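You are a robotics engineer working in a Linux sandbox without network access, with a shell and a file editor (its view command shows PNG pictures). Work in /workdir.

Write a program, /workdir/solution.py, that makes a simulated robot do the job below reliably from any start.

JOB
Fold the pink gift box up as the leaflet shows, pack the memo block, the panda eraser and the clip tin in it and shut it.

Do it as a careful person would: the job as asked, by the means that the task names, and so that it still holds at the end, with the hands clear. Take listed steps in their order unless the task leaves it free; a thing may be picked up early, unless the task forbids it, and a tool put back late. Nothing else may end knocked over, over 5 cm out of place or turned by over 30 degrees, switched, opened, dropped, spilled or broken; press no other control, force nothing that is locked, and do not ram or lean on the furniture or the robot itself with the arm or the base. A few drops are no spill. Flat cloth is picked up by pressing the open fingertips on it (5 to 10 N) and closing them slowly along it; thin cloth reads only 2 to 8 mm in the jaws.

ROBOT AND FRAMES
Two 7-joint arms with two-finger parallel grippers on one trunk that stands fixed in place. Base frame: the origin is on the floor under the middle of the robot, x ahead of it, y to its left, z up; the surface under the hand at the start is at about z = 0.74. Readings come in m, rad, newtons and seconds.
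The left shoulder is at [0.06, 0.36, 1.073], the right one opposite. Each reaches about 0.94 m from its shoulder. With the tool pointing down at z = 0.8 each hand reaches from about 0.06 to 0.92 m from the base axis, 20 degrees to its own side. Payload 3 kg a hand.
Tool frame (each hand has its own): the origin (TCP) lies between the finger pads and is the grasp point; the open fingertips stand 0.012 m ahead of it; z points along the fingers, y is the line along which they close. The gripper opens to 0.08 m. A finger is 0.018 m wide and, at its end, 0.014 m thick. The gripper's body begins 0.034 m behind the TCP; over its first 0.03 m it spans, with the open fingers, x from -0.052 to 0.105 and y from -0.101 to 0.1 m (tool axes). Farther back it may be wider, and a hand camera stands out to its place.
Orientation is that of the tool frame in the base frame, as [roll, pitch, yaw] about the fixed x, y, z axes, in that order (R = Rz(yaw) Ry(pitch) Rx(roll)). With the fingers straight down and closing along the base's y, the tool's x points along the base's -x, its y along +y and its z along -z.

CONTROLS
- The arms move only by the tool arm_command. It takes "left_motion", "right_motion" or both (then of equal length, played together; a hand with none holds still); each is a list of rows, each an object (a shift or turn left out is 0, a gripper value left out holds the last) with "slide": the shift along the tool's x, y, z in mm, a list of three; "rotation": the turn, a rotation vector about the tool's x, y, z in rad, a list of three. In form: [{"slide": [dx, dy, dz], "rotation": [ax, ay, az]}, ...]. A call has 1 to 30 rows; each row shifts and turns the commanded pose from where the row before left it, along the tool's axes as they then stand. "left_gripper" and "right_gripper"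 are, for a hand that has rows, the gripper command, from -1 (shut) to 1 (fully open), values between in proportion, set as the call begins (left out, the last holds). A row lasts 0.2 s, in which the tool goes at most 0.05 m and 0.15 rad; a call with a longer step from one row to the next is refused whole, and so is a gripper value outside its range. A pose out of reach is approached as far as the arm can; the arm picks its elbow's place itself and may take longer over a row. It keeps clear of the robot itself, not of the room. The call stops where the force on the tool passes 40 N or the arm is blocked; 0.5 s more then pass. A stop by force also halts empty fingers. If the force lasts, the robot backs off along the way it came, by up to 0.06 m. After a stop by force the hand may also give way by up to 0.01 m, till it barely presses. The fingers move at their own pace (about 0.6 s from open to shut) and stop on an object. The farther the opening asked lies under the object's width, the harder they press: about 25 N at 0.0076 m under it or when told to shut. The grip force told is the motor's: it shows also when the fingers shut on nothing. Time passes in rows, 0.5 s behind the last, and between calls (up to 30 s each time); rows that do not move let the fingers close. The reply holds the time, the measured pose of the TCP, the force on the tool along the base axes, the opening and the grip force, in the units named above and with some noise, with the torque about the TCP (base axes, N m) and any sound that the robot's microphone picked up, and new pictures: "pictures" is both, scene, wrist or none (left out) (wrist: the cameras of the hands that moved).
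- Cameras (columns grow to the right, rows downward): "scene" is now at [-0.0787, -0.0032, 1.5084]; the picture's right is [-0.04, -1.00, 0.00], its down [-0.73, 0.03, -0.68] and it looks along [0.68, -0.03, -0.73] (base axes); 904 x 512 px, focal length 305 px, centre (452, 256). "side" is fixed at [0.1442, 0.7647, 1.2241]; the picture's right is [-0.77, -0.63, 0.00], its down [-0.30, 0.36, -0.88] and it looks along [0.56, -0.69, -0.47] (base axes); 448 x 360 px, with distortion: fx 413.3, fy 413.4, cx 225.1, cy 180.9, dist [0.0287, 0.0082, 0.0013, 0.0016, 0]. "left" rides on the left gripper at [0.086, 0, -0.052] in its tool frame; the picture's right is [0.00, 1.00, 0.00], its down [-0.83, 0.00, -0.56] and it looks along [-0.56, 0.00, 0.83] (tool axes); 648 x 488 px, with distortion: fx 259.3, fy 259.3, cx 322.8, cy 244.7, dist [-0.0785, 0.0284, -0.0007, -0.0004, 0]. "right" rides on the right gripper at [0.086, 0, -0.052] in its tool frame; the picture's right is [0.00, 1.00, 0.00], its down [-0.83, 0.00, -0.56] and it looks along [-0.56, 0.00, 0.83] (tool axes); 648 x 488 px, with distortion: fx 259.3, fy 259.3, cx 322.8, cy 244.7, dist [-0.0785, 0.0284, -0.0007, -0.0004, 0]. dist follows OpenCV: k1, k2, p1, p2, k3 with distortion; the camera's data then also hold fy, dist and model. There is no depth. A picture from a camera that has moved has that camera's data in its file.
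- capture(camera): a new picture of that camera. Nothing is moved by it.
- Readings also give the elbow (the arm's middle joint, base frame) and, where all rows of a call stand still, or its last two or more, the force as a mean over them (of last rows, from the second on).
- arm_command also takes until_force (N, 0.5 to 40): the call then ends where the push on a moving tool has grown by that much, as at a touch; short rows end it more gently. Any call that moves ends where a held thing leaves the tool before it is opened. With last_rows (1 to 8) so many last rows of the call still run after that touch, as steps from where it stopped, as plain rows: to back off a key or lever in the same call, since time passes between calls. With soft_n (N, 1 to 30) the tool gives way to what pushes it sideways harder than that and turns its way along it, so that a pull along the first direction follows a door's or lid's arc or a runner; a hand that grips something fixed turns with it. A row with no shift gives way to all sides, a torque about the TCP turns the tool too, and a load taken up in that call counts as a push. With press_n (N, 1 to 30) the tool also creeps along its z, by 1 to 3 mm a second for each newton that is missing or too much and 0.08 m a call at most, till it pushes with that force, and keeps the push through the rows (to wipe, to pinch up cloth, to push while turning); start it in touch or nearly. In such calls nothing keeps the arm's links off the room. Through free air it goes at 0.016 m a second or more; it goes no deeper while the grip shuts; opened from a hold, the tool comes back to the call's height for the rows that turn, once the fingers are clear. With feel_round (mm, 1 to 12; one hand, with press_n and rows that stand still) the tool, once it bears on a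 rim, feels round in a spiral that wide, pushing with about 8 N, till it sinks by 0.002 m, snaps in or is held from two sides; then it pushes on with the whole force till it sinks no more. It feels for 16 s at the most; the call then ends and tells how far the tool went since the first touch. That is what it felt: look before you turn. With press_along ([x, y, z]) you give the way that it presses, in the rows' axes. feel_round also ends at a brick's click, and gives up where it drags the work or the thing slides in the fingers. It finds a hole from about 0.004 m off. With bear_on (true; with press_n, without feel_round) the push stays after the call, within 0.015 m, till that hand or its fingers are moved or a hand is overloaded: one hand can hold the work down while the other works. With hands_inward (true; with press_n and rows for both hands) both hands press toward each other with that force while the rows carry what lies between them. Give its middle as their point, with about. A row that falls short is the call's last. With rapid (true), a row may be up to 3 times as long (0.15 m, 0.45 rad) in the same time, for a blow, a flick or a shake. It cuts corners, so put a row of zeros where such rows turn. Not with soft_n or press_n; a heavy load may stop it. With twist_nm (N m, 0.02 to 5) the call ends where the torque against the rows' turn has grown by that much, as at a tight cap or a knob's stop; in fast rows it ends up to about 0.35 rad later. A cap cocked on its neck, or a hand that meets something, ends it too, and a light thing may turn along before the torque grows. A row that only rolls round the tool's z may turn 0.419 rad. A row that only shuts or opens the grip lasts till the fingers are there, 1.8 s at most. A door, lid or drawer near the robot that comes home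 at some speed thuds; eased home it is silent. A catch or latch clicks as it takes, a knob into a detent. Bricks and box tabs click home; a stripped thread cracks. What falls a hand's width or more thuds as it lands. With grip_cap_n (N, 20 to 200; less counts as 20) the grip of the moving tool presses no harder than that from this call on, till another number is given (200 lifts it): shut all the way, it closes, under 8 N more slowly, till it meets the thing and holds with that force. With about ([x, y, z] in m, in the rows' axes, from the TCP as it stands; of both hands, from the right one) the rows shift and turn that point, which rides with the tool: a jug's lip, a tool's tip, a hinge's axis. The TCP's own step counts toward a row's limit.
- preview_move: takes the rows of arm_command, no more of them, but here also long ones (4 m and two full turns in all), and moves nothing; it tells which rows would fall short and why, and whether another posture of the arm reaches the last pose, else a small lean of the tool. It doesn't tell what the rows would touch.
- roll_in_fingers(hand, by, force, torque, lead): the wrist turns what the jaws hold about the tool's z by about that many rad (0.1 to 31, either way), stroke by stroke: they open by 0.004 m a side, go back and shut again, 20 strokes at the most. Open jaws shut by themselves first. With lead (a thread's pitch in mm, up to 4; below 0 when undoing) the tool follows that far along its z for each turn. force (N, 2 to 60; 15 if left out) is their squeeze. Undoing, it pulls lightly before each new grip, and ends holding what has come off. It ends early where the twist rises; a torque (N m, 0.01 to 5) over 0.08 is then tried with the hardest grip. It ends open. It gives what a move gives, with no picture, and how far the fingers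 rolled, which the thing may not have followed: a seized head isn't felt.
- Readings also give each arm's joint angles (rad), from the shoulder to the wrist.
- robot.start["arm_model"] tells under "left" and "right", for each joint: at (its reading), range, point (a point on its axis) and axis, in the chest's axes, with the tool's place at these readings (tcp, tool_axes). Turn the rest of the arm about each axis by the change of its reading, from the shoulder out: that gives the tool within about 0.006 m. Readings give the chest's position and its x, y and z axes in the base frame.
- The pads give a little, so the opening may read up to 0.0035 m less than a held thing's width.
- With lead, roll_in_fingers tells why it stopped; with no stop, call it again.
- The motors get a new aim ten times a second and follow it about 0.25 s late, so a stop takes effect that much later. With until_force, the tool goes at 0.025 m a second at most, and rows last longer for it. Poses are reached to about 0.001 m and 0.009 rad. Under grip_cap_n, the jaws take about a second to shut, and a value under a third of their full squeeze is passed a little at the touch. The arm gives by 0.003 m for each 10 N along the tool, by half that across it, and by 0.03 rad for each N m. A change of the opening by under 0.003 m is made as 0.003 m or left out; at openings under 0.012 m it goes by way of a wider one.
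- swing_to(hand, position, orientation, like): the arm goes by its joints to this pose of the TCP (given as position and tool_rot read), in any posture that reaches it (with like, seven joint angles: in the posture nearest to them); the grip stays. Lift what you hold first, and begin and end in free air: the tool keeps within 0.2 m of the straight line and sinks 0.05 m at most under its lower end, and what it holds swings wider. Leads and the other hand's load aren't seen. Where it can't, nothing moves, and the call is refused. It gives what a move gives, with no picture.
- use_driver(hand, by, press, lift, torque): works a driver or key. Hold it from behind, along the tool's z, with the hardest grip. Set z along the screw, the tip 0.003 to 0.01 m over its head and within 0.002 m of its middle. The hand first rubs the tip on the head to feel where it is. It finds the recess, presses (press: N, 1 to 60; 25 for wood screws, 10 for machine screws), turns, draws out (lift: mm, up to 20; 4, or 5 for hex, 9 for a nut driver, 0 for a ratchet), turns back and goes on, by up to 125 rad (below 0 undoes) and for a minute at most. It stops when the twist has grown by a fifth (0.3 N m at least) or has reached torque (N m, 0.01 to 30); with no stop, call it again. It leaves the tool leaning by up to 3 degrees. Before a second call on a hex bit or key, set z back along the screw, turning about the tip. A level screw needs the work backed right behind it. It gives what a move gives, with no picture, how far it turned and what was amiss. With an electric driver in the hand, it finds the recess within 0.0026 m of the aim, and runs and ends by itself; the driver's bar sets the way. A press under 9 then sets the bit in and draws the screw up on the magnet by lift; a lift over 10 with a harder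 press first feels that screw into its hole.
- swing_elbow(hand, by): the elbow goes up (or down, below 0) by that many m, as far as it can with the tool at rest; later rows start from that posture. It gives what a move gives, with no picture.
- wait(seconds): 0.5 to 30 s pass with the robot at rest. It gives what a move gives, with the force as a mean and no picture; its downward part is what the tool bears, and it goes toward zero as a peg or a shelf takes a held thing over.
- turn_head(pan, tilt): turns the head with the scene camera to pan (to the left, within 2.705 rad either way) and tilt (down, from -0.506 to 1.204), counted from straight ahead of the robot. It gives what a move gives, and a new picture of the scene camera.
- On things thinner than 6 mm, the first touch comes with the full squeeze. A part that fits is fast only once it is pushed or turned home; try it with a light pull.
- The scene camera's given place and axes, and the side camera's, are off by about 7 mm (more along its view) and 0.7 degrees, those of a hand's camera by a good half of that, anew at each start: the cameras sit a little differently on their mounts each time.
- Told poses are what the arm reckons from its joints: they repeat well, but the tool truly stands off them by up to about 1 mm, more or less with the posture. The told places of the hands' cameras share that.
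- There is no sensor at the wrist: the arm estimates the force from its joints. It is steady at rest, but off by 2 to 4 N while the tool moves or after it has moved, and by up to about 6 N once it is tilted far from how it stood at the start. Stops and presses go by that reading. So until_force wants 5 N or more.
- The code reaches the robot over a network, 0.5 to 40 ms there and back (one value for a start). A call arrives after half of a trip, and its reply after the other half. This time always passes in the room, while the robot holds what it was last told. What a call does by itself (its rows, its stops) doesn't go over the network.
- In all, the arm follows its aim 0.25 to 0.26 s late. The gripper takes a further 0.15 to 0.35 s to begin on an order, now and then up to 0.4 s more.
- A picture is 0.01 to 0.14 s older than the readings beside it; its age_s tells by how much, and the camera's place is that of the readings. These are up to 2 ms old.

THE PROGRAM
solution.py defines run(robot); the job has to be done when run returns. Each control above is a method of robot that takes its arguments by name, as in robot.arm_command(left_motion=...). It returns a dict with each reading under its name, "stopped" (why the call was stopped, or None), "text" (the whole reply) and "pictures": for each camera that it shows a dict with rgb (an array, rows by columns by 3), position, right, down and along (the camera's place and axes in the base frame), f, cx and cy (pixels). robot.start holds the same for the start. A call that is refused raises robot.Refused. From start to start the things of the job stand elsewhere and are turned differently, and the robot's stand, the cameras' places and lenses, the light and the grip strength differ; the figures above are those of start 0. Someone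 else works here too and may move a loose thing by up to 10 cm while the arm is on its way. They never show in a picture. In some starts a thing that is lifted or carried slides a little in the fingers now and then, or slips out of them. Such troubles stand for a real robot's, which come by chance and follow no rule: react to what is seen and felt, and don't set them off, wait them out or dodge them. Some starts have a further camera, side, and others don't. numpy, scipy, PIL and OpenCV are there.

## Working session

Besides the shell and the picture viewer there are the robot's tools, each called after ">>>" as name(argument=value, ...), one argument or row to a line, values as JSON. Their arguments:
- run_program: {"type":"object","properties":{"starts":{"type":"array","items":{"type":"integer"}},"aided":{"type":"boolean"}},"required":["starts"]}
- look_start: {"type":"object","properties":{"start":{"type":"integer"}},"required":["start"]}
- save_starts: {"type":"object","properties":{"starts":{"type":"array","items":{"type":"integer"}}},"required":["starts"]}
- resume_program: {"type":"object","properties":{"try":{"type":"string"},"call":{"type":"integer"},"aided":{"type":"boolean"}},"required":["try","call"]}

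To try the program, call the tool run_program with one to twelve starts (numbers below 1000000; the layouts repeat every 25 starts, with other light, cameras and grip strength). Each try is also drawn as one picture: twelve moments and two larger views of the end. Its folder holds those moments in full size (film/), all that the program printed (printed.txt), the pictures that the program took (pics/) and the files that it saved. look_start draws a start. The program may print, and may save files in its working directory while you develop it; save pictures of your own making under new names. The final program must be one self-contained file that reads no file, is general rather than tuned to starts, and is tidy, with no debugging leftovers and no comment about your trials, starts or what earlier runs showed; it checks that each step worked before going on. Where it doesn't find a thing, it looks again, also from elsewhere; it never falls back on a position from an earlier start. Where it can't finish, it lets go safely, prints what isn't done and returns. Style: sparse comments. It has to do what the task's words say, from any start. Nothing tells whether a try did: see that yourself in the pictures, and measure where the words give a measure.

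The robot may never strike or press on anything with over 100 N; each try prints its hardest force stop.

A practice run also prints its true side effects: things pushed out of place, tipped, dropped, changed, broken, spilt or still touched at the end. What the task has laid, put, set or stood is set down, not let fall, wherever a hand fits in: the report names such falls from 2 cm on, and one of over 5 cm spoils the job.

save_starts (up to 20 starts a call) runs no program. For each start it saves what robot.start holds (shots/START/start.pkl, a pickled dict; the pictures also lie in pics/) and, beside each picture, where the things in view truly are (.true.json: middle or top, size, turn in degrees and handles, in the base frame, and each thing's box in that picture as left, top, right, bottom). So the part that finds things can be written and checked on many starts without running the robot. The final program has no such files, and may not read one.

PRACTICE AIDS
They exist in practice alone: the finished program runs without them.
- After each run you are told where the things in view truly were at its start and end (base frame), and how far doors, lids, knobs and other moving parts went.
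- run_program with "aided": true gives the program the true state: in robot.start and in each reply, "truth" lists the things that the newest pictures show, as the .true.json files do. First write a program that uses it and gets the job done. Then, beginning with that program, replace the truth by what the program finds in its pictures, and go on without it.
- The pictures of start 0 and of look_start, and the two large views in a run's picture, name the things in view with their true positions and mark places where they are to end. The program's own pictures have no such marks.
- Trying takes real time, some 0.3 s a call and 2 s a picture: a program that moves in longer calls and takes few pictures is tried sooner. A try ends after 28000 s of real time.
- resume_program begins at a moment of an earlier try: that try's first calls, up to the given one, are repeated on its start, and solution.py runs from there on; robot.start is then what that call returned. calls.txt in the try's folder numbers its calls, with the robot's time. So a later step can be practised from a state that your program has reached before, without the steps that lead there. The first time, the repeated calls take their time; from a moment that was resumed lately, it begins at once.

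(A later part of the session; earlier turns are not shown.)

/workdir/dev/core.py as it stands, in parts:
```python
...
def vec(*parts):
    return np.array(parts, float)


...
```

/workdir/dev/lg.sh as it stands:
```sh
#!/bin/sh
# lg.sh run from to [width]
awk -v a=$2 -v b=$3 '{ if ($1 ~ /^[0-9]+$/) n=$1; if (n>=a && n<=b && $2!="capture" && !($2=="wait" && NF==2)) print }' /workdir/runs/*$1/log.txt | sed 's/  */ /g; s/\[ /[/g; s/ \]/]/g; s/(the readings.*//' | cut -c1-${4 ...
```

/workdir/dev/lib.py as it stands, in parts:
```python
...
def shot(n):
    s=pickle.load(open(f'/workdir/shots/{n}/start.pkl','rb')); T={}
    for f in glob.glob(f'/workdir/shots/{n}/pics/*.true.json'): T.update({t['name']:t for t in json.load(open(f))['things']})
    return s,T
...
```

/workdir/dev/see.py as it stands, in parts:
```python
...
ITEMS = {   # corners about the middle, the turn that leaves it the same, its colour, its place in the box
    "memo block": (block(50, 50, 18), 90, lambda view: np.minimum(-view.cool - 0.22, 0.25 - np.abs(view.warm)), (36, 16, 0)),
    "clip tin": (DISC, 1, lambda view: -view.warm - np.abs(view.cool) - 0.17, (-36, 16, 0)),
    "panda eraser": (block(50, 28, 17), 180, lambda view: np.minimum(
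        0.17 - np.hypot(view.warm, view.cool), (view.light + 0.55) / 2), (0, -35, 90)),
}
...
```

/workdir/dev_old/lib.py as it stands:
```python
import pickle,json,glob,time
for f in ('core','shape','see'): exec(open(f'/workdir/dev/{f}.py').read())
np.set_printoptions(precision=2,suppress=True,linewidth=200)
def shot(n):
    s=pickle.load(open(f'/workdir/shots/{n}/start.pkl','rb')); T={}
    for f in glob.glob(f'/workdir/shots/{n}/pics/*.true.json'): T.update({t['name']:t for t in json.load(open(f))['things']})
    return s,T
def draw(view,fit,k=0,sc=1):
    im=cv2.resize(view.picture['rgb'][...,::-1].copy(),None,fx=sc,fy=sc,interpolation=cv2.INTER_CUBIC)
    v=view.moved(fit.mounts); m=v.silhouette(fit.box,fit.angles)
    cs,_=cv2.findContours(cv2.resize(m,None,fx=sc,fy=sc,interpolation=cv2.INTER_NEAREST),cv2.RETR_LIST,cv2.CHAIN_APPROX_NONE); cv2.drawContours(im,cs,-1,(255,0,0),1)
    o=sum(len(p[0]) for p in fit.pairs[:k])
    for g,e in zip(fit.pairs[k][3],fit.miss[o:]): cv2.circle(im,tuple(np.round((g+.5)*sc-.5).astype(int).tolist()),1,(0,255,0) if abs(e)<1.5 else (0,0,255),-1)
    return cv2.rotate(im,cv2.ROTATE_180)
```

```bash
cd /workdir; dev/lg.sh 043_start19 96 112 150; echo ...; dev/lg.sh 043_start19 252 290 150 | grep -v "^[0-9]* [lr] \[[-0-9. ]*\] F \[[-0-9 ]*\] w80 "; echo;  dev/lg.sh 043_start23 100 108 150; echo ...; dev/lg.sh 043_start23 120 145 170| grep -v "^[0-9]* [lr] \[[-0-9. ]*\] F \[[-0-9 ]*\] w80 "; grep "DONE prep" runs/043*/log.txt
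```

```text
96 l [93.1 107.8 42.6] F [3 3 1] w34 |o27 [0 2 2] -0 rbe=57 bw=-2 rs=93 l=1 
97 l [86.9 75.5 41.9] F [-1 2 -1] w34 |o26 [0 2 2] -0 rbe=125 rs=90 bw=-0 l=0 
98 l [83.5 49.8 41.9] F [2 2 0] w20 |o27 [0 2 2] -0 rbe=157 
100 l [82.3 98.9 42.1] F [1 0 0] w20 |o27 [0 2 2] -0 rbe=92 rs=87 
101 l [-141.3 122.6 41.5] F [0 0 0] w34 |o26 [0 2 2] -0 
102 l [-93.7 111. 43.4] e[-1.2 4.1 1.7] F [-5 13 6] w33 |o27 [1 1 4] -0 2 lbe=40 fw=2 bw=-8 ls=102 l=6 
HARD at call 103
103 l [-91.8 109. 43.9] e[-5.3 34.1 2.2] F [0 -1 0] w34 |o1 [15 -11 2] -1 lbe=25 fw=0 bw=-1 ls=91 l=1 stopped in row 2 (right hand): the force on the 
104 l [-83.5 49.2 42.1] F [0 5 4] w20 |o2 [29 -45 1] 3 lbe=33 iw=0 ls=94 bw=0 
106 l [-83.2 99. 41.1] F [1 -1 0] w20 |o2 [29 -44 1] 2 lbe=21 ls=86 
107 l [0.1 69.7 199.2] F [0 -1 -1] w80 |o2 [30 -44 2] 3 
FIT v17 left good 133 0.73 at [546.8 150.5] 3.5 doubt [0.4 0.3 0.1] err [-0.2 -0.4] -0.1 far back ear=90(91.7) near back ear=45(20.9)
110 l [-141.4 122.2 41.5] F [0 -1 0] w34 |o4 [0 0 1] 1 
111 l [-93.5 107.3 40.8] F [0 1 -1] w34 |o2 [1 0 2] -0 lbe=58 ls=92 
112 l [-86.9 75.2 41.] F [0 2 1] w34 |o2 [1 -13 1] 1 lbe=91 ls=90 
...
252 l [-121.2 254. 40.5] e[0. 0.6 2.4] F [-11 5 6] w0/20N |o27 [3 0 2] 0 llw=52 
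254 l [-143.1 253.4 35.] e[3.4 -0.1 1.1] F [1 -1 -1] w0/20N |o27 [3 0 2] 0 llw=25 
255 l [-141. 252.7 17.4] e[3.5 -0.8 1.6] F [1 -1 -1] w0/20N |o28 [3 0 2] 0 
256 l [-144.8 253.3 15.7] F [1 -1 -1] w0/20N |o28 [3 0 2] 0 
257 l [-105.1 253.3 43.5] F [-4 -2 2] w0/19N |o28 [3 0 2] 0 llw=79 
HARD at call 258
258 l [-83.3 254.5 41.8] e[-11.2 1. 13.2] F [-1 2 2] w0/20N |o10 [7 -5 2] -4 llw=81 the left forearm leant on something, up to 11 N stopped in row 7 (
260 l [-83.7 254.3 41.2] e[38.8 0.8 -0.8] F [0 1 0] w0/20N |o1 [7 -6 2] -5 llw=76 stopped in row 1 (left hand): the arm was blocked (hand on something
261 l [49.9 345.2 18.1] F [-1 0 -1] w0/20N |o1 [7 -4 1] -5 llw=58 
262 l [49.9 344.4 12.6] e[-0.1 -0.1 4.9] F [-2 0 0] w0/20N |o0 [7 -4 1] -5 TOUCH
263 l [50. 344.2 13.8] F [-1 0 0] w0/20N |o1 [7 -4 1] -5 
264 l [49.3 325.5 13.7] F [1 1 0] w0/19N |o1 [5 -11 2] -6 
265 l [49.9 320.4 12.6] F [0 1 -1] w0/20N |o1 [4 -16 2] -6 
266 l [49.3 318.6 24.2] F [-1 0 -1] w0/20N |o1 [4 -16 1] -6 
267 l [49.8 314. 34.4] F [-2 0 -1] w0/20N |o1 [4 -16 1] -6 
268 l [49.8 305.8 43.7] F [-1 1 0] w0/19N |o1 [4 -16 2] -6 
270 l [49.7 345.9 34.3] F [0 -1 0] w0/20N |o1 [4 -16 1] -6 
271 l [-0.9 338.9 15.3] F [0 0 0] w0/20N |o2 [5 -15 2] -6 
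272 l [-0.4 313.6 36.6] F [-1 1 -2] w0/20N |o2 [5 -15 1] -6 
273 l [-0.6 286.5 45.] F [0 1 -1] w0/20N |o2 [5 -14 2] -6 
275 l [-0.7 315. 43.7] F [0 -1 0] w0/19N |o2 [5 -14 1] -6 
FIT v28 left good 59 0.44 at [511.5 70.5] -5.7 doubt [1.5 0.6 0.3] err [-1.8 2.3] 0.5 far wing=81(87.8) near wing=67(58.3) flap=65(0.2)
279 l [143.4 253.2 16.1] F [0 -1 -1] w0/20N |o2 [2 -1 1] -0 
280 l [102.7 253.4 44.1] F [2 -1 -1] w0/20N |o2 [2 -1 2] -0 rlw=91 
281 l [70.5 253.2 27.7] F [0 -1 0] w0/20N |o1 [-6 -6 1] 7 rlw=95 
282 wait rlw=95
283 l [121.7 252.5 42.3] F [0 -1 0] w0/20N |o2 [-6 -6 1] 7 rlw=88 
284 l [-146. 253.7 16.] F [0 1 -1] w0/20N |o2 [-1 -14 2] 6 llw=48 rbe=91 
285 l [-104.6 253.4 43.6] F [-2 0 -1] w0/20N |o1 [-4 -21 1] -3 llw=72 
286 l [-72.1 252.8 27.9] F [0 0 1] w0/19N |o1 [-7 -32 2] -12 llw=56 
288 l [-123.3 252.6 42.6] F [1 -1 -1] w0/19N |o1 [-7 -31 2] -12 

101 l [82.7 99.9 41.] F [2 1 1] w18 |o25 [-1 1 2] 0 rbe=93 rs=87 
102 l [-141.3 123. 40.6] F [2 -1 0] w34 |o24 [-1 1 2] 0 
103 l [-93.3 112.2 42.] e[-0.8 5.3 0.3] F [-4 15 6] w33 |o25 [1 0 4] -1 2 lbe=40 fw=2 bw=-8 ls=101 l=6 
HARD at call 104
104 l [-90.3 107.8 42.5] e[-3.8 32.9 0.8] F [2 1 1] w34 |o5 [6 -5 2] -1 lbe=45 fw=0 bw=-0 ls=91 l=0 stopped in row 3 (right hand): the force on the to
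105 l [-84. 51.6 40.7] e[-0.5 2.7 -1.] F [0 3 0] w20 |o5 [11 -31 2] 3 lbe=95 
107 l [-83.4 100.8 41.] e[-0.9 1.9 -0.7] F [2 -1 0] w20 |o5 [10 -31 2] 3 lbe=52 ls=86 
108 l [-1.1 71.7 198.8] e[-1.1 1.7 -1.2] F [0 0 0] w80 |o5 [11 -31 1] 3 
...
120 l [-86.9 74.9 41.] F [-1 1 0] w34 |o4 [-1 -11 1] 0 lbe=96 ls=85 
121 l [-83.5 48.3 41.3] F [1 2 0] w20 |o5 [0 -14 2] 0 lbe=146 ls=89 
123 l [-83.2 98.7 41.] F [1 0 0] w20 |o5 [1 -13 2] 0 lbe=85 ls=86 
FIT v17 left good 163 0.79 at [637.4 176.3] 3.9 doubt [0.3 0.2 0.1] err [-0.3 0.5] 0.1 far back ear=92(92.8) near back ear=84(85.0)
DONE fold_ears edge 556.0 goal [618. 202.9] tray -19.08657048910078
STAGE fold_ears (-1,) call 126 t=245
128 l [9.7 169.5 15.5] e[-0.3 -0.5 6.8] F [1 1 0] w79 |o3 [1 0 2] 0 TOUCH
130 r [-10.7 -129.2 40.2] e[2.2 -1.4 25.3] F [0 0 0] w80 |o28 [1 0 2] 0 
FIT v18 right good 168 0.85 at [637.8 174.9] 3.8 doubt [0.4 0.2 0.1] err [-0.7 -0.7] -0.0 
134 r [120.8 -121.5 123.] e[-19.7 1.4 81.3] ea2 F [1 1 1] w34 |o27 [0 1 2] 0 right hand out of reach, approached as far as the arm can: row 6 (row 6: the arm is stretched
135 r [121. -122.9 114.5] e[-19.5 0. 72.8] ea2 F [3 2 0] w34 |o28 [0 1 2] 0 right hand out of reach, approached as far as the arm can: row 1 (row 1: the arm is stretched;
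136 r [120. -124.1 68.1] e[27.5 -17.2 26.4] F [0 1 2] w34 |o27 [1 1 2] 0 right hand out of reach, approached as far as the arm can: row 8 (row 8: the arm is stretched; sh
137 r [85.8 -74.8 41.8] F [0 -1 1] w34 |o27 [1 1 2] 0 
138 r [82.5 -55. 42.8] e[-1. -6.1 1.1] F [5 -3 2] w21 |o27 [1 1 2] 0 rfe=-10 rs=92 right hand out of reach, approached as far as the arm can: row 8 (row 8: the arm is str
140 r [81.9 -97.8 41.2] F [0 0 1] w20 |o26 [-1 0 2] -1 rfe=-2 rs=91 
141 r [-142.1 -122.8 41.] e[-1.6 0.1 -0.7] F [1 1 2] w34 |o27 [-1 0 2] -1 
142 r [-94.1 -106.5 41.2] e[-1.6 0.4 -0.5] F [0 -1 2] w34 |o26 [0 0 2] -1 lfe=60 ls=92 
143 r [-87.9 -75. 41.] F [1 -2 -1] w34 |o26 [0 0 2] -1 lfe=125 ls=86 
144 r [-84.8 -49.1 41.6] F [0 -1 2] w20 |o25 [0 0 2] -1 lfe=158 ls=88 
runs/043_start19/log.txt:DONE prepare edge 406.0 goal [506.  188.5] tray -33.46783632922387
runs/043_start23/log.txt:DONE prepare edge 556.0 goal [618.  202.9] tray -19.08657048910078
runs/043_start7/log.txt:DONE prepare edge 358.0 goal [458. 180.] tray -113.60550122155234
```

```bash
cd /workdir; ls runs/043_start19/film runs/043_start7/film | tr '\n' ' '; grep -E "^(258|337|339) " runs/043_start19/calls.txt runs/043_start7/calls.txt | cut -c1-200; grep -h -E "^(337|170|347) " runs/043_start7/log.txt | cut -c100-420; grep -h -E "^(258|260) " runs/043_start19/log.txt | cut -c90-420; python3 - <<'E'
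import sys; exec(open('/workdir/dev/lib.py').read())
for n in range(25):
    s,T=shot(n); o=[]
    for k in ITEMS:
        if k in T: c=1000*vec(*T[k]['centre']); o.append('%s(%.0f,%.0f) %.0f'%(k[0],c[0],c[1],np.hypot(c[0]-60,c[1]+360)))
    b=T['pink gift box']; print(n,'box %.0f %.0f %.0f'%(b['centre'][0]*1000,b['centre'][1]*1000,b['yaw']),*o)
print(s['arm_model']['left']['range'])
E
```

```text
runs/043_start19/film: 00_0s.png 01_25s.png 02_53s.png 03_80s.png 04_103s.png 05_137s.png 06_190s.png 07_240s.png 08_304s.png 09_384s.png 10_501s.png 11_603s.png  runs/043_start7/film: 00_0s.png 01_35s.png 02_62s.png 03_96s.png 04_140s.png 05_182s.png 06_260s.png 07_329s.png 08_460s.png 09_638s.png 10_708s.png 11_794s.png runs/043_start19/calls.txt:258 512.6 s arm_command
runs/043_start7/calls.txt:258 497.0 s arm_command
runs/043_start7/calls.txt:337 660.9 s arm_command
runs/043_start7/calls.txt:339 668.1 s arm_command
ch, a
nd out of reach, approached as far as the arm can: row 11 (row 11: the arm would meet the other arm; short by 0.009 m and 0.0 rad) the left forearm leant on something, up to 22 N stopped in row 12 (right hand): the arm was blocked (hand on something out
t of reach, approached as far as the arm can: row 6 (row 6: the arm would meet the other arm; short by 0.008 m and 0.0 rad)
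lw=81 the left forearm leant on something, up to 11 N stopped in row 7 (right hand): the force on the tool passed its limit at 40 N (the readings are from after the stop); the commanded pose is now the measured one
topped in row 1 (left hand): the arm was blocked (hand on something outside); the commanded pose is now the measured one
0 box 591 111 -13 m(663,-159) 636 c(746,-131) 723 p(587,-185) 555
1 box 642 247 -5 m(658,-70) 665 c(572,-89) 579 p(736,-53) 742
2 box 626 138 -12 m(777,-133) 752 c(862,-109) 840 p(700,-155) 672
3 box 645 308 28 m(727,-122) 708 c(813,-142) 784 p(649,-103) 643
4 box 549 138 -31 m(637,-169) 608 c(708,-220) 663 p(572,-122) 565
5 box 594 60 28 m(654,-310) 596 c(721,-367) 661 p(594,-257) 544
6 box 614 86 -1 m(656,-287) 600 c(691,-206) 650 p(624,-360) 564
7 box 514 95 -2 m(516,-215) 478 c(434,-248) 390 p(590,-186) 558
8 box 676 68 8 m(599,-284) 544 c(642,-361) 582 p(560,-214) 521
9 box 707 237 -5 m(682,-129) 664 c(619,-190) 584 p(740,-73) 738
10 box 653 103 32 m(691,-247) 641 c(778,-257) 725 p(611,-237) 565
11 box 497 73 -23 m(553,-297) 497 c(629,-341) 569 p(484,-257) 436
12 box 719 289 9 m(766,-130) 743 c(718,-57) 724 p(810,-197) 768
13 box 655 239 17 m(724,-141) 699 c(765,-63) 765 p(687,-212) 644
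14 box 647 138 -6 m(646,-229) 600 c(644,-141) 624 p(648,-309) 590
15 box 573 -25 5 m(601,-338) 541 c(680,-377) 620 p(529,-303) 472
16 box 675 45 33 m(702,-246) 652 c(790,-239) 740 p(622,-252) 572
17 box 603 114 11 m(664,-270) 611 c(718,-339) 658 p(614,-207) 575
18 box 647 168 -10 m(558,-177) 531 c(575,-90) 581 p(543,-255) 494
19 box 635 186 14 m(731,-164) 699 c(722,-252) 671 p(739,-84) 733
20 box 603 234 3 m(542,-84) 555 c(627,-107) 621 p(465,-64) 502
21 box 710 210 -13 m(741,-66) 742 c(829,-57) 827 p(662,-74) 666
22 box 589 139 22 m(543,-220) 503 c(549,-308) 492 p(539,-141) 527
23 box 714 175 25 m(730,-170) 696 c(687,-246) 637 p(769,-100) 755
24 box 642 156 -13 m(675,-218) 631 c(614,-281) 560 p(732,-161) 701
[[-2.86234, 2.86234], [-1.72788, 1.72788], [-2.86234, 2.86234], [0.10472, 3.03687], [-2.86234, 2.86234], [-0.57596, 3.12414], [-3.64774, 2.07694]]
```

```bash
cd /workdir; wc -l dev/*.py; cat build.sh; cat dev/core.py dev/shape.py
```

```text
   25 dev/base0.py
   65 dev/base1.py
  167 dev/core.py
   70 dev/dbg.py
   13 dev/ev.py
  185 dev/fold.py
  171 dev/job0.py
  134 dev/job1.py
   48 dev/kin.py
   20 dev/lib.py
   15 dev/m.py
   21 dev/maps.py
    8 dev/p.py
   44 dev/p_full.py
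  107 dev/pack.py
  248 dev/see.py
   91 dev/shape.py
   17 dev/t1.py
   17 dev/t2.py
   12 dev/t3.py
   18 dev/t4.py
   13 dev/t5.py
   14 dev/t6.py
    3 dev/t7.py
   19 dev/t8.py
    8 dev/v.py
 1553 total
cd /workdir; cat dev/core.py dev/shape.py dev/see.py dev/job0.py dev/fold.py dev/pack.py dev/job1.py dev/dbg.py dev/p.py > solution.py; python3 -m py_compile solution.py
import copy
import re

import numpy as np
import cv2
from scipy.ndimage import map_coordinates
from scipy.spatial.transform import Rotation

HANDS = ("left", "right")
UP = np.array([0.0, 0.0, 1.0])
TIP = 11.7                      # fingertips ahead of the TCP; all lengths are in mm
FINGER = (8.7, 13.5)            # a fingertip's half width and its thickness
CARD = 3.0


def vec(*parts):
    return np.array(parts, float)


def turn(axis, degrees):
    return Rotation.from_rotvec(np.radians(degrees) * np.asarray(axis, float)).as_matrix()


def rx(degrees):
    return turn((1, 0, 0), degrees)


def ry(degrees):
    return turn((0, 1, 0), degrees)


def rz(degrees):
    return turn((0, 0, 1), degrees)


def sind(degrees):
    return np.sin(np.radians(degrees))


def cosd(degrees):
    return np.cos(np.radians(degrees))


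ALONG = np.diag([-1.0, 1.0, -1.0])      # fingers down, closing along y
ACROSS = {"left": rz(-90) @ ALONG, "right": rz(90) @ ALONG}     # closing along x, camera outward


def jaws(opening):
    return float(np.clip(opening / 40 - 1, -1, 1))


class Failed(Exception):
    pass


class Frame:
    """A place on the table and a heading."""

    def __init__(self, x, y, z, yaw):
        self.origin, self.yaw, self.axes = vec(x, y, z), yaw, rz(yaw)

    def out(self, point):
        return self.origin + self.axes @ np.asarray(point, float)

    def into(self, point):
        return self.axes.T @ (np.asarray(point, float) - self.origin)

    def distance(self, other):
        """About how far a point of the box lies from its place in the other frame."""
        return np.linalg.norm(self.origin - other.origin) + 2 * abs(self.yaw - other.yaw)


WORLD = Frame(0, 0, 0, 0)


class Arms:
    """Moves the hands through poses given in a frame."""

    def __init__(self, robot):
        self.robot = robot
        self.reply = robot.start
        self.aim = {hand: self.pose(hand) for hand in HANDS}
        self.bearing, self.sounds = set(), []

    def pose(self, hand):
        rot = Rotation.from_euler("xyz", self.reply[hand + "_tool_rot"]).as_matrix()
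        return 1000 * vec(*self.reply[hand + "_position"]), rot

    def force(self, hand):
        return vec(*self.reply[hand + "_force"])

    def opening(self, hand):
        return 1000 * self.reply[hand + "_gripper_width"]

    def note(self, reply):
        self.reply = reply
        self.sounds += re.findall(r"heard: (.*)", reply["text"])
        return reply

    def call(self, **arguments):
        return self.note(self.robot.arm_command(**arguments))

    def wait(self, seconds):
        self.note(self.robot.wait(seconds=seconds))

    def path(self, hand, frame, poses, step):
        """Cuts the way through the poses into pieces that fit in a row each."""
        start, rot = self.aim[hand]
        path = []
        for point, axes in poses:
            end, goal = frame.out(point), frame.axes @ axes
            twist = Rotation.from_matrix(rot.T @ goal).as_rotvec()
            count = int(np.ceil(max(1, np.linalg.norm(end - start) / step, np.linalg.norm(twist) / 0.12)))
            path += [(start + (end - start) * s, rot @ Rotation.from_rotvec(twist * s).as_matrix())
                     for s in np.linspace(0, 1, count + 1)[1:]]
            start, rot = end, goal
        return path

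    def rows(self, hand, path):
        rows = []
        for end, goal in path:
            start, rot = self.aim[hand]
            rows.append({"slide": (rot.T @ (end - start)).tolist(),
                         "rotation": Rotation.from_matrix(rot.T @ goal).as_rotvec().tolist()})
            self.aim[hand] = end, goal
        return rows

    def move(self, hand, frame, poses, step=35, opening=None, carrying=False, **options):
        """Returns whether the hand ran through all poses without a stop."""
        self.let_up(hand)
        path = self.path(hand, frame, poses, step)
        if opening is not None:
            options[hand + "_gripper"] = jaws(opening)
        while path:
            reply = self.call(**{hand + "_motion": self.rows(hand, path[:30])}, **options)
            why = reply["stopped"] or ""
            if why or any(word in reply["text"] for word in SHORT):
                self.settle(hand)
                if carrying or "held thing" not in why:
                    return False
                row = int(re.search(r"stopped in row (\d+)", reply["text"]).group(1))
                path = self.path(hand, WORLD, path[min(row, len(path)) - 1:], step * 1.5)
            else:
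                path = path[30:]
        return True

    def settle(self, hand):
        self.aim[hand] = self.pose(hand)

    def grip(self, hand, opening, **options):
        self.call(**{hand + "_motion": [{}] * 4, hand + "_gripper": jaws(opening)}, **options)

    def bear_on(self, hand, newtons):
        down = self.aim[hand][1].T @ -UP
        self.call(**{hand + "_motion": [{}] * 8}, press_n=newtons, bear_on=True, press_along=down.tolist())
        self.settle(hand)
        self.bearing.add(hand)

    def let_up(self, hand):
        """Ends a lasting press. Its depth is part of the robot's aim, so the aim is taken anew."""
        if hand in self.bearing:
            self.bearing.discard(hand)
            self.call(**{hand + "_motion": [{"slide": (self.aim[hand][1].T @ UP * 25).tolist()}, {}]})
            self.settle(hand)


SHORT = ("out of reach", "leant on", "as much as was asked")


# The blank, in the box's frame: u away from the robot, v toward the lid, origin under the base's middle.
SIDE, END, WALL = 91.5, 81.6, 49.0      # the base's half sizes and the walls' height
EAR, ROLL, FRONT = 78.2, 6.8, 102.0     # the ears' creases; the wall top; front wall to inner wall's edge
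LID, FLAP, WING, LID_SIDE, TAB = 153.0, 40.4, 38.0, 87.0, 3.2
TABLE, TRAY, TRAY_FLOOR = 740.0, (270, 120), 744.0
U, V = vec(1, 0, 0), vec(0, 1, 0)
SIDES = {1: "far", -1: "near"}
ENDS = {1: "back", -1: "front"}


def both_halves(*half):
    return list(half) + [(-u, v) for u, v in reversed(half)]


def panels():
    """Each panel's parent, a point of its crease, the way out from the crease, and its outline."""
    rim, top = END + WALL, END + WALL + LID
    found = {
        "base": (None, None, None, both_halves((SIDE, -END), (SIDE, END))),
        "front": ("base", -END * V, -V, both_halves((SIDE, -rim), (SIDE, -END))),
        "top": ("front", -rim * V, -V, both_halves((87, -rim - ROLL), (87, -rim))),
        "inner": ("top", -(rim + ROLL) * V, -V, both_halves((87, -END - FRONT), (87, -rim - ROLL))),
        "back": ("base", END * V, V, both_halves((SIDE, END), (SIDE, rim))),
        "lid": ("back", rim * V, V, both_halves((LID_SIDE, rim), (LID_SIDE, top))),
        "flap": ("lid", top * V, V, both_halves((81.5, top), (69.5, top + FLAP))),
    }
    for s, side in SIDES.items():
        found[side] = ("base", s * SIDE * U, s * U,
                       [(s * u, v) for u, v in ((SIDE, -EAR), (SIDE + WALL, -EAR), (SIDE + WALL, EAR), (SIDE, EAR))])
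        found[side + " wing"] = ("lid", s * LID_SIDE * U, s * U, [(s * u, v) for u, v in (
            (87, 137), (100, 143), (112, 154.5), (122, 169.5), (127, 184), (127, 263), (87, 277.5))])
        for e, end in ENDS.items():
            found[f"{side} {end} ear"] = (side, e * EAR * V, e * V, [(s * u, e * v) for u, v in (
                (94, EAR), (139.5, EAR), (137, 124), (126, 136), (94, 136))])
    return found


PANELS = panels()
SLOTS = [[(s * 31.5, -75.5), (s * 69, -75.5), (s * 69, -71), (s * 31.5, -71)] for s in SIDES]


def folded(angles):
    """Each panel's rotation and shift in the box's frame."""
    places = {"base": (np.eye(3), np.zeros(3))}
    for name, (parent, point, out, _) in PANELS.items():
        if parent:
            pivot = point + UP * CARD / 2
            sine, cosine = sind(angles.get(name, 0)), cosd(angles.get(name, 0))
            rot = np.eye(3) + np.outer((cosine - 1) * out + sine * UP, out) + np.outer((cosine - 1) * UP - sine * out, UP)
            places[name] = places[parent][0] @ rot, places[parent][0] @ (pivot - rot @ pivot) + places[parent][1]
    return places


def within(outline, points):
    corners = vec(*outline)
    ways, offsets = np.roll(corners, -1, 0) - corners, points[:, None, :2] - corners
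    sides = ways[:, 0] * offsets[..., 1] - ways[:, 1] * offsets[..., 0]
    return (sides >= 0).all(1) | (sides <= 0).all(1)


def edge_points(spacing=5.0):
    """Points along the edges of the panels and slots: panel, place, way along, way out, and whether it is a cut."""
    found = []
    loops = [(name, panel[3], 1) for name, panel in PANELS.items()] + [("base", slot, -1) for slot in SLOTS]
    for name, outline, sense in loops:
        corners = np.c_[vec(*outline), np.zeros(len(outline))]
        for start, end in zip(corners, np.roll(corners, -1, 0)):
            length = np.linalg.norm(end - start)
            way = (end - start) / length
            out = np.cross(way, UP) * np.sign(np.cross(way, UP) @ (start - corners.mean(0))) * sense
            for s in np.arange(length % spacing / 2 + spacing / 2, length - 2, spacing):
                point = start + way * s
                if name == "inner" and out[1] < -0.9 and 33 < abs(point[0]) < 68:
                    point = point + TAB * out
                cut = sense < 0 or not any(within(panel[3], (point + 4 * out)[None]) for panel in PANELS.values())
                found.append((name, point, way, out, cut))
    return map(np.array, zip(*found))


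EDGE_NAMES, EDGE_POINTS, EDGE_WAYS, EDGE_OUTS, EDGE_CUTS = edge_points()


def placed(box, places, names, points):
    """Points of the flat blank, folded and put in the room."""
    out = np.empty_like(points)
    for name, (rot, shift) in places.items():
        own = names == name
        out[own] = points[own] @ rot.T + shift
    return box.origin + out @ box.axes.T
```

```bash
cd /workdir; cat dev/see.py
```

```text
def sample(image, pixels):
    flat = pixels.reshape(-1, 2)
    return map_coordinates(image, [flat[:, 1], flat[:, 0]], order=1, mode="nearest").reshape(pixels.shape[:-1])


PINK = np.float32([1, -1.7, 0.7])       # weights of the log colours; blind to warm or cool light


class View:
    """A picture with its camera. A mount is the camera's error: a shift (mm) and a turn (degrees) in its axes."""

    def __init__(self, camera, picture, mount):
        self.camera, self.picture, self.mount = camera, picture, mount
        rgb = cv2.GaussianBlur(picture["rgb"].astype(np.float32), (0, 0), 0.7) + 4
        self.size = vec(*rgb.shape[1::-1])
        if camera in HANDS:
            self.size[1] = picture["cy"] + 0.32 * picture["f"]      # the fingers begin here
        pinkness = np.log(rgb) @ PINK
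        cloth = (rgb[..., 1] >= np.percentile(rgb[..., 1], 60)) & (rgb.max(2) < 254)
        cloth &= pinkness <= np.percentile(pinkness[cloth], 30) + 0.12
        rgb /= np.median(rgb[cloth], axis=0)
        red, green, blue = np.moveaxis(rgb, 2, 0)
        self.warm, self.cool, self.light = np.log(red / green), np.log(blue / green), np.log(green)
        self.redness, self.pinkness = red - green, np.log(rgb) @ PINK - 0.17

    def moved(self, mounts):
        other = copy.copy(self)
        other.mount = mounts.get(self.camera, self.mount)
        return other

    def pose(self, mount=None):
        mount = self.mount if mount is None else mount
        axes = np.array([self.picture[key] for key in ("right", "down", "along")], float).T
        return 1000 * vec(*self.picture["position"]) + axes @ mount[:3], axes @ turn(mount[3:], 1)

    def project(self, points, mount=None):
        position, axes = self.pose(mount)
        local = (points - position) @ axes
        x, y = np.clip(local[..., :2] / np.maximum(local[..., 2:], 1e-6), -3, 3).T
        k1, k2, p1, p2, k3 = self.picture.get("dist", np.zeros(5))
        r2 = x * x + y * y
        radial = 1 + r2 * (k1 + r2 * (k2 + r2 * k3))
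        x, y = (x * radial + 2 * p1 * x * y + p2 * (r2 + 2 * x * x), y * radial + p1 * (r2 + 2 * y * y) + 2 * p2 * x * y)
        f = self.picture["f"]
        return np.array([f * x + self.picture["cx"] - 0.5, self.picture.get("fy", f) * y + self.picture["cy"] - 0.5]).T

    def inside(self, pixels, margin=0):
        return ((pixels >= margin) & (pixels <= self.size - 1 - margin)).all(-1)

    def plan(self, image, xs, ys, z):
        """The image laid out on a level plane (rows along x), and where the camera sees that plane."""
        grid = np.stack([*np.meshgrid(xs, ys, indexing="ij"), np.full((len(xs), len(ys)), z)], -1)
        pixels = self.project(grid).astype(np.float32)
        flat = cv2.remap(image.astype(np.float32), pixels[..., 0], pixels[..., 1], cv2.INTER_LINEAR)
        return flat, self.inside(pixels)

    def shadow(self, points, z):
        """Where the camera's rays through the points meet a level plane."""
        position = self.pose()[0]
        return position + (points - position) * (z - position[2]) / (points[:, 2:] - position[2])

    def outline(self, box, angles, reach, among=True):
        """Pairs the model's edges that show with the nearest step from pink to not pink."""
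        places = folded(angles)
        eyes = {name: rot.T @ (box.into(self.pose()[0]) - shift) for name, (rot, shift) in places.items()}
        eye = np.array([eyes[name] for name in EDGE_NAMES])
        points = EDGE_POINTS + CARD * UP * (eye[:, 2:] > 0)
        ray = (eye - points) / np.linalg.norm(eye - points, axis=1, keepdims=True)

        def seen(points):
            return self.project(placed(box, places, EDGE_NAMES, points))

        def met(points, beyond):
            """Whether the ray through each point meets another panel, up to so many times the point's distance."""
            spots, meets = placed(Frame(0, 0, 0, 0), places, EDGE_NAMES, points), np.zeros(len(points), bool)
            for name, (rot, shift) in places.items():
                way = (spots - shift) @ rot - eyes[name]
                part = (CARD / 2 - eyes[name][2]) / (way[:, 2] + 1e-9)
                meets |= (part > 0) & (part < beyond) & (EDGE_NAMES != name) & within(
                    PANELS[name][3], eyes[name] + way * part[:, None])
            return meets

        pixels = seen(points)
        normal = (seen(points + EDGE_WAYS) - pixels) @ vec((0, 1), (-1, 0))
        normal /= np.linalg.norm(normal, axis=1, keepdims=True) + 1e-9
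        normal *= np.sign(np.sum(normal * (pixels - seen(points - 5 * EDGE_OUTS)), 1, keepdims=True))
        wide = np.sum(normal * (pixels - seen(points - 25 * EDGE_OUTS)), 1) > 4
        free = ~met(points + 2.5 * EDGE_OUTS, 9) & ~met(points + 7 * EDGE_OUTS, 9) & (EDGE_CUTS | (EDGE_NAMES != "base"))
        cut = EDGE_CUTS & (np.sum(ray * EDGE_OUTS, 1) > 0.55)
        keep = np.flatnonzero(among & (free | cut) & wide & ~met(points - 3 * EDGE_OUTS, 0.99) & self.inside(pixels, 6))
        steps = np.arange(-reach - 3, reach + 3.1, 0.5)
        lines = pixels[keep, None] + normal[keep, None] * steps[:, None]
        redness, pink = sample(self.redness, lines), sample(self.pinkness, lines)
        fall = redness[:, 4:-8] - redness[:, 8:-4]
        fall = fall * (pink[:, :-12] > 0) * (np.minimum(pink[:, 12:], pink[:, 9:-3]) < 0.03)
        best = np.argmax(fall * (1 - 0.4 * np.abs(steps[6:-6]) / reach), 1)
        near = np.abs(np.arange(fall.shape[1]) - best[:, None]) <= 3
        weight = np.maximum(fall - 0.5 * fall[np.arange(len(best)), best][:, None], 0) * near
        offset = (weight * steps[6:-6]).sum(1) / (weight.sum(1) + 1e-9)
        found = fall.max(1, initial=0) > 0.035
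        use = keep[found]
        return EDGE_NAMES[use], points[use], normal[use], pixels[use] + normal[use] * offset[found, None], len(keep)


class Fit:
    """The box's place, and the angles and mounts left free, that lay its outline on the pictures."""

    def __init__(self, views, box, angles, loose=None, calibrate=(), reaches=(14, 8, 4, 3)):
        loose = loose or {}
        mounts = {view.camera: view.mount for view in views if view.camera in calibrate}
        start = np.r_[box.origin[:2], box.yaw, [angles.get(name, 0) for name in loose], *mounts.values()]
        spread = np.r_[60, 60, 20, list(loose.values()), [4, 4, 4, 0.4, 0.4, 0.4] * len(mounts)]

        def unpack(x):
            own = x[3 + len(loose):].reshape(-1, 6)
            return Frame(x[0], x[1], TABLE, x[2]), {**angles, **dict(zip(loose, x[3:]))}, dict(zip(mounts, own))

        def misses(x):
            frame, bends, own = unpack(x)
            places = folded(bends)
            return np.concatenate([
                np.sum(normal * (view.project(placed(frame, places, names, points), own.get(view.camera)) - goal), 1)
                for view, (names, points, normal, goal, _) in zip(views, pairs)])

        x = start.copy()
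        for reach in reaches:
            self.box, self.angles, self.mounts = unpack(x)
            pairs = [view.moved(self.mounts).outline(self.box, self.angles, reach) for view in views]
            miss = misses(x)
            slopes = np.array([(misses(x + 0.05 * e) - miss) / 0.05 for e in np.eye(len(x))]).T
            change = np.zeros(len(x))
            for scale in (reach / 2, reach / 3, reach / 4, reach / 5):
                weight = 1 / (1 + ((miss + slopes @ change) / scale) ** 2) ** 2
                stiffness = slopes.T * weight @ slopes + np.diag(spread ** -2.0)
                change = np.linalg.solve(stiffness, (start - x) / spread ** 2 - slopes.T * weight @ miss)
            x += change
        self.box, self.angles, self.mounts = unpack(x)
        self.pairs, self.miss = pairs, misses(x)
        self.doubt = np.sqrt(np.diag(np.linalg.inv(stiffness)))
        self.matched = np.sum(np.abs(self.miss) < 1.5)
        self.share = self.matched / max(1, sum(pair[4] for pair in pairs))
        self.good = self.matched >= 30 and self.share >= 0.4 and self.doubt[:2].max() < 4


def family(name):
    return [name] + [kin for child, panel in PANELS.items() if panel[0] == name for kin in family(child)]


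def measure(view, box, angles, ranges):
    """Fits the box to a view, trying each of the named panels over its whole range."""
    def support(name, angle):
        trial = {**angles, name: angle}
        names, points, normal, goal, count = view.outline(box, trial, 2, np.isin(EDGE_NAMES, family(name)))
        return len(names) - 0.4 * count - 0.03 * abs(angle - angles.get(name, 0))

    loose = {name: 5 for name, panel in PANELS.items() if name in angles or name in ranges or panel[0] in angles}
    fit = Fit([view], box, angles, loose)
    box, angles = fit.box, dict(fit.angles)
    for name, (low, high) in ranges.items():
        angles[name] = max([angles[name], *range(low, high + 1, 3)], key=lambda angle: support(name, angle))
    return Fit([view], box, angles, loose, reaches=(6, 4, 3))


def match(views, evidence, shape, around, span, cell, yaws, z, ring=20):
    """Slides and turns a shape over a level plane. Returns how well it covers the evidence (at most 1), and where.

    evidence(view) is an image from -1 to 1; shape(yaw) gives convex outlines about the origin."""
    half = int((max(np.abs(part).max() for part in shape(0)) * 1.45 + ring) / cell)
    xs, ys = (middle + cell * np.arange(-half - span // cell, half + span // cell + 1) for middle in around[:2])
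    plan = np.zeros((len(xs), len(ys)), np.float32)
    for view in reversed(views):
        flat, seen = view.plan(evidence(view), xs, ys, z)
        plan[seen] = flat[seen]
    disc = cv2.getStructuringElement(cv2.MORPH_ELLIPSE, (2 * int(ring / cell) + 1,) * 2)
    best = (-1, None)
    for yaw in yaws:
        mask = np.zeros((2 * half + 1,) * 2, np.uint8)
        for part in shape(yaw):
            cv2.fillConvexPoly(mask, cv2.convexHull(np.round(8 * (part[:, 1::-1] / cell + half)).astype(np.int32)), 1, shift=3)
        border = cv2.dilate(mask, disc) - mask
        pattern = (mask / mask.sum() - border / border.sum()) / 2
        _, score, _, (j, i) = cv2.minMaxLoc(cv2.matchTemplate(plan, pattern.astype(np.float32), cv2.TM_CCORR))
        if score > best[0]:
            best = score, Frame(xs[i + half], ys[j + half], TABLE, yaw)
    return best


def soft(image, width=0.08):
    return np.clip(image / width, -1, 1)


def block(length, width, height=0):
    return np.array([(x * length / 2, y * width / 2, z * height / 2) for x in (-1, 1) for y in (-1, 1) for z in (-1, 1)])


def search_box(views, near, angles, span, swing):
    def shape(yaw):
        parts = [(np.c_[vec(*PANELS[name][3]), np.full(len(PANELS[name][3]), CARD)] @ rot.T + shift) @ rz(yaw).T
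                 for name, (rot, shift) in folded(angles).items()]
        return [views[0].shadow(near.origin + part, TABLE + CARD) - near.origin for part in parts]

    return match(views, lambda view: soft(view.pinkness), shape, near.origin, span, 5,
                 near.yaw + np.arange(-swing, swing + 1, 3), TABLE + CARD)


def search_tray(views, around, span):
    return match(views, lambda view: soft(np.minimum(view.cool - view.warm - 0.2, -view.light - 0.2)),
                 lambda yaw: [block(*TRAY) @ rz(yaw).T], around, span, 4, range(-90, 90, 3), TABLE + 9)


def search_edge(view, box):
    """The x of the table's front edge, where the bright cloth ends, or None."""
    xs, ys = np.arange(250, box.origin[0] + 20, 2.0), box.origin[1] + np.arange(-450, 400, 4.0)
    (light, seen), pinkness = view.plan(view.light, xs, ys, TABLE), view.plan(view.pinkness, xs, ys, TABLE)[0]
    bare = seen & (pinkness < 0)
    votes = (bare[6:] & bare[:-6] & (light[6:] > -0.4) & (light[6:] - light[:-6] > 0.15)).sum(1)
    if votes.max(initial=0) < 20:
        return None
    last = np.flatnonzero(votes >= 0.7 * votes.max())[-1]
    return xs[last + 1]


DISC = np.array([(24.5 * cosd(a), 24.5 * sind(a), z) for a in range(0, 360, 15) for z in (-9, 9)])
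ITEMS = {   # corners about the middle, the turn that leaves it the same, its colour, its place in the box
    "memo block": (block(50, 50, 18), 90, lambda view: np.minimum(-view.cool - 0.22, 0.25 - np.abs(view.warm)), (36, 16, 0)),
    "clip tin": (DISC, 1, lambda view: -view.warm - np.abs(view.cool) - 0.17, (-36, 16, 0)),
    "panda eraser": (block(50, 28, 17), 180, lambda view: np.minimum(
        0.17 - np.hypot(view.warm, view.cool), (view.light + 0.55) / 2), (0, -35, 90)),
}


def search_item(view, name, around, span, floor):
    corners, period, colour, _ = ITEMS[name]
    z, found = floor + 9, Frame(around[0], around[1], TABLE, 0)

    def shape(yaw):
        middle = vec(*found.origin[:2], z)
        return [view.shadow(middle + corners @ rz(yaw).T, z) - middle]

    def evidence(view):
        return cv2.morphologyEx(soft(colour(view)), cv2.MORPH_CLOSE, np.ones((5, 5), np.uint8))

    for reach, cell, step in ((span, 2.5, 10), (10, 1, 5), (4, 0.5, 1)):
        yaws = np.arange(0, period, step) if step > 1 else found.yaw + np.arange(-4, 5)
        score, found = match([view], evidence, shape, found.origin, reach, cell, yaws, z, ring=7)
    return score, found
```

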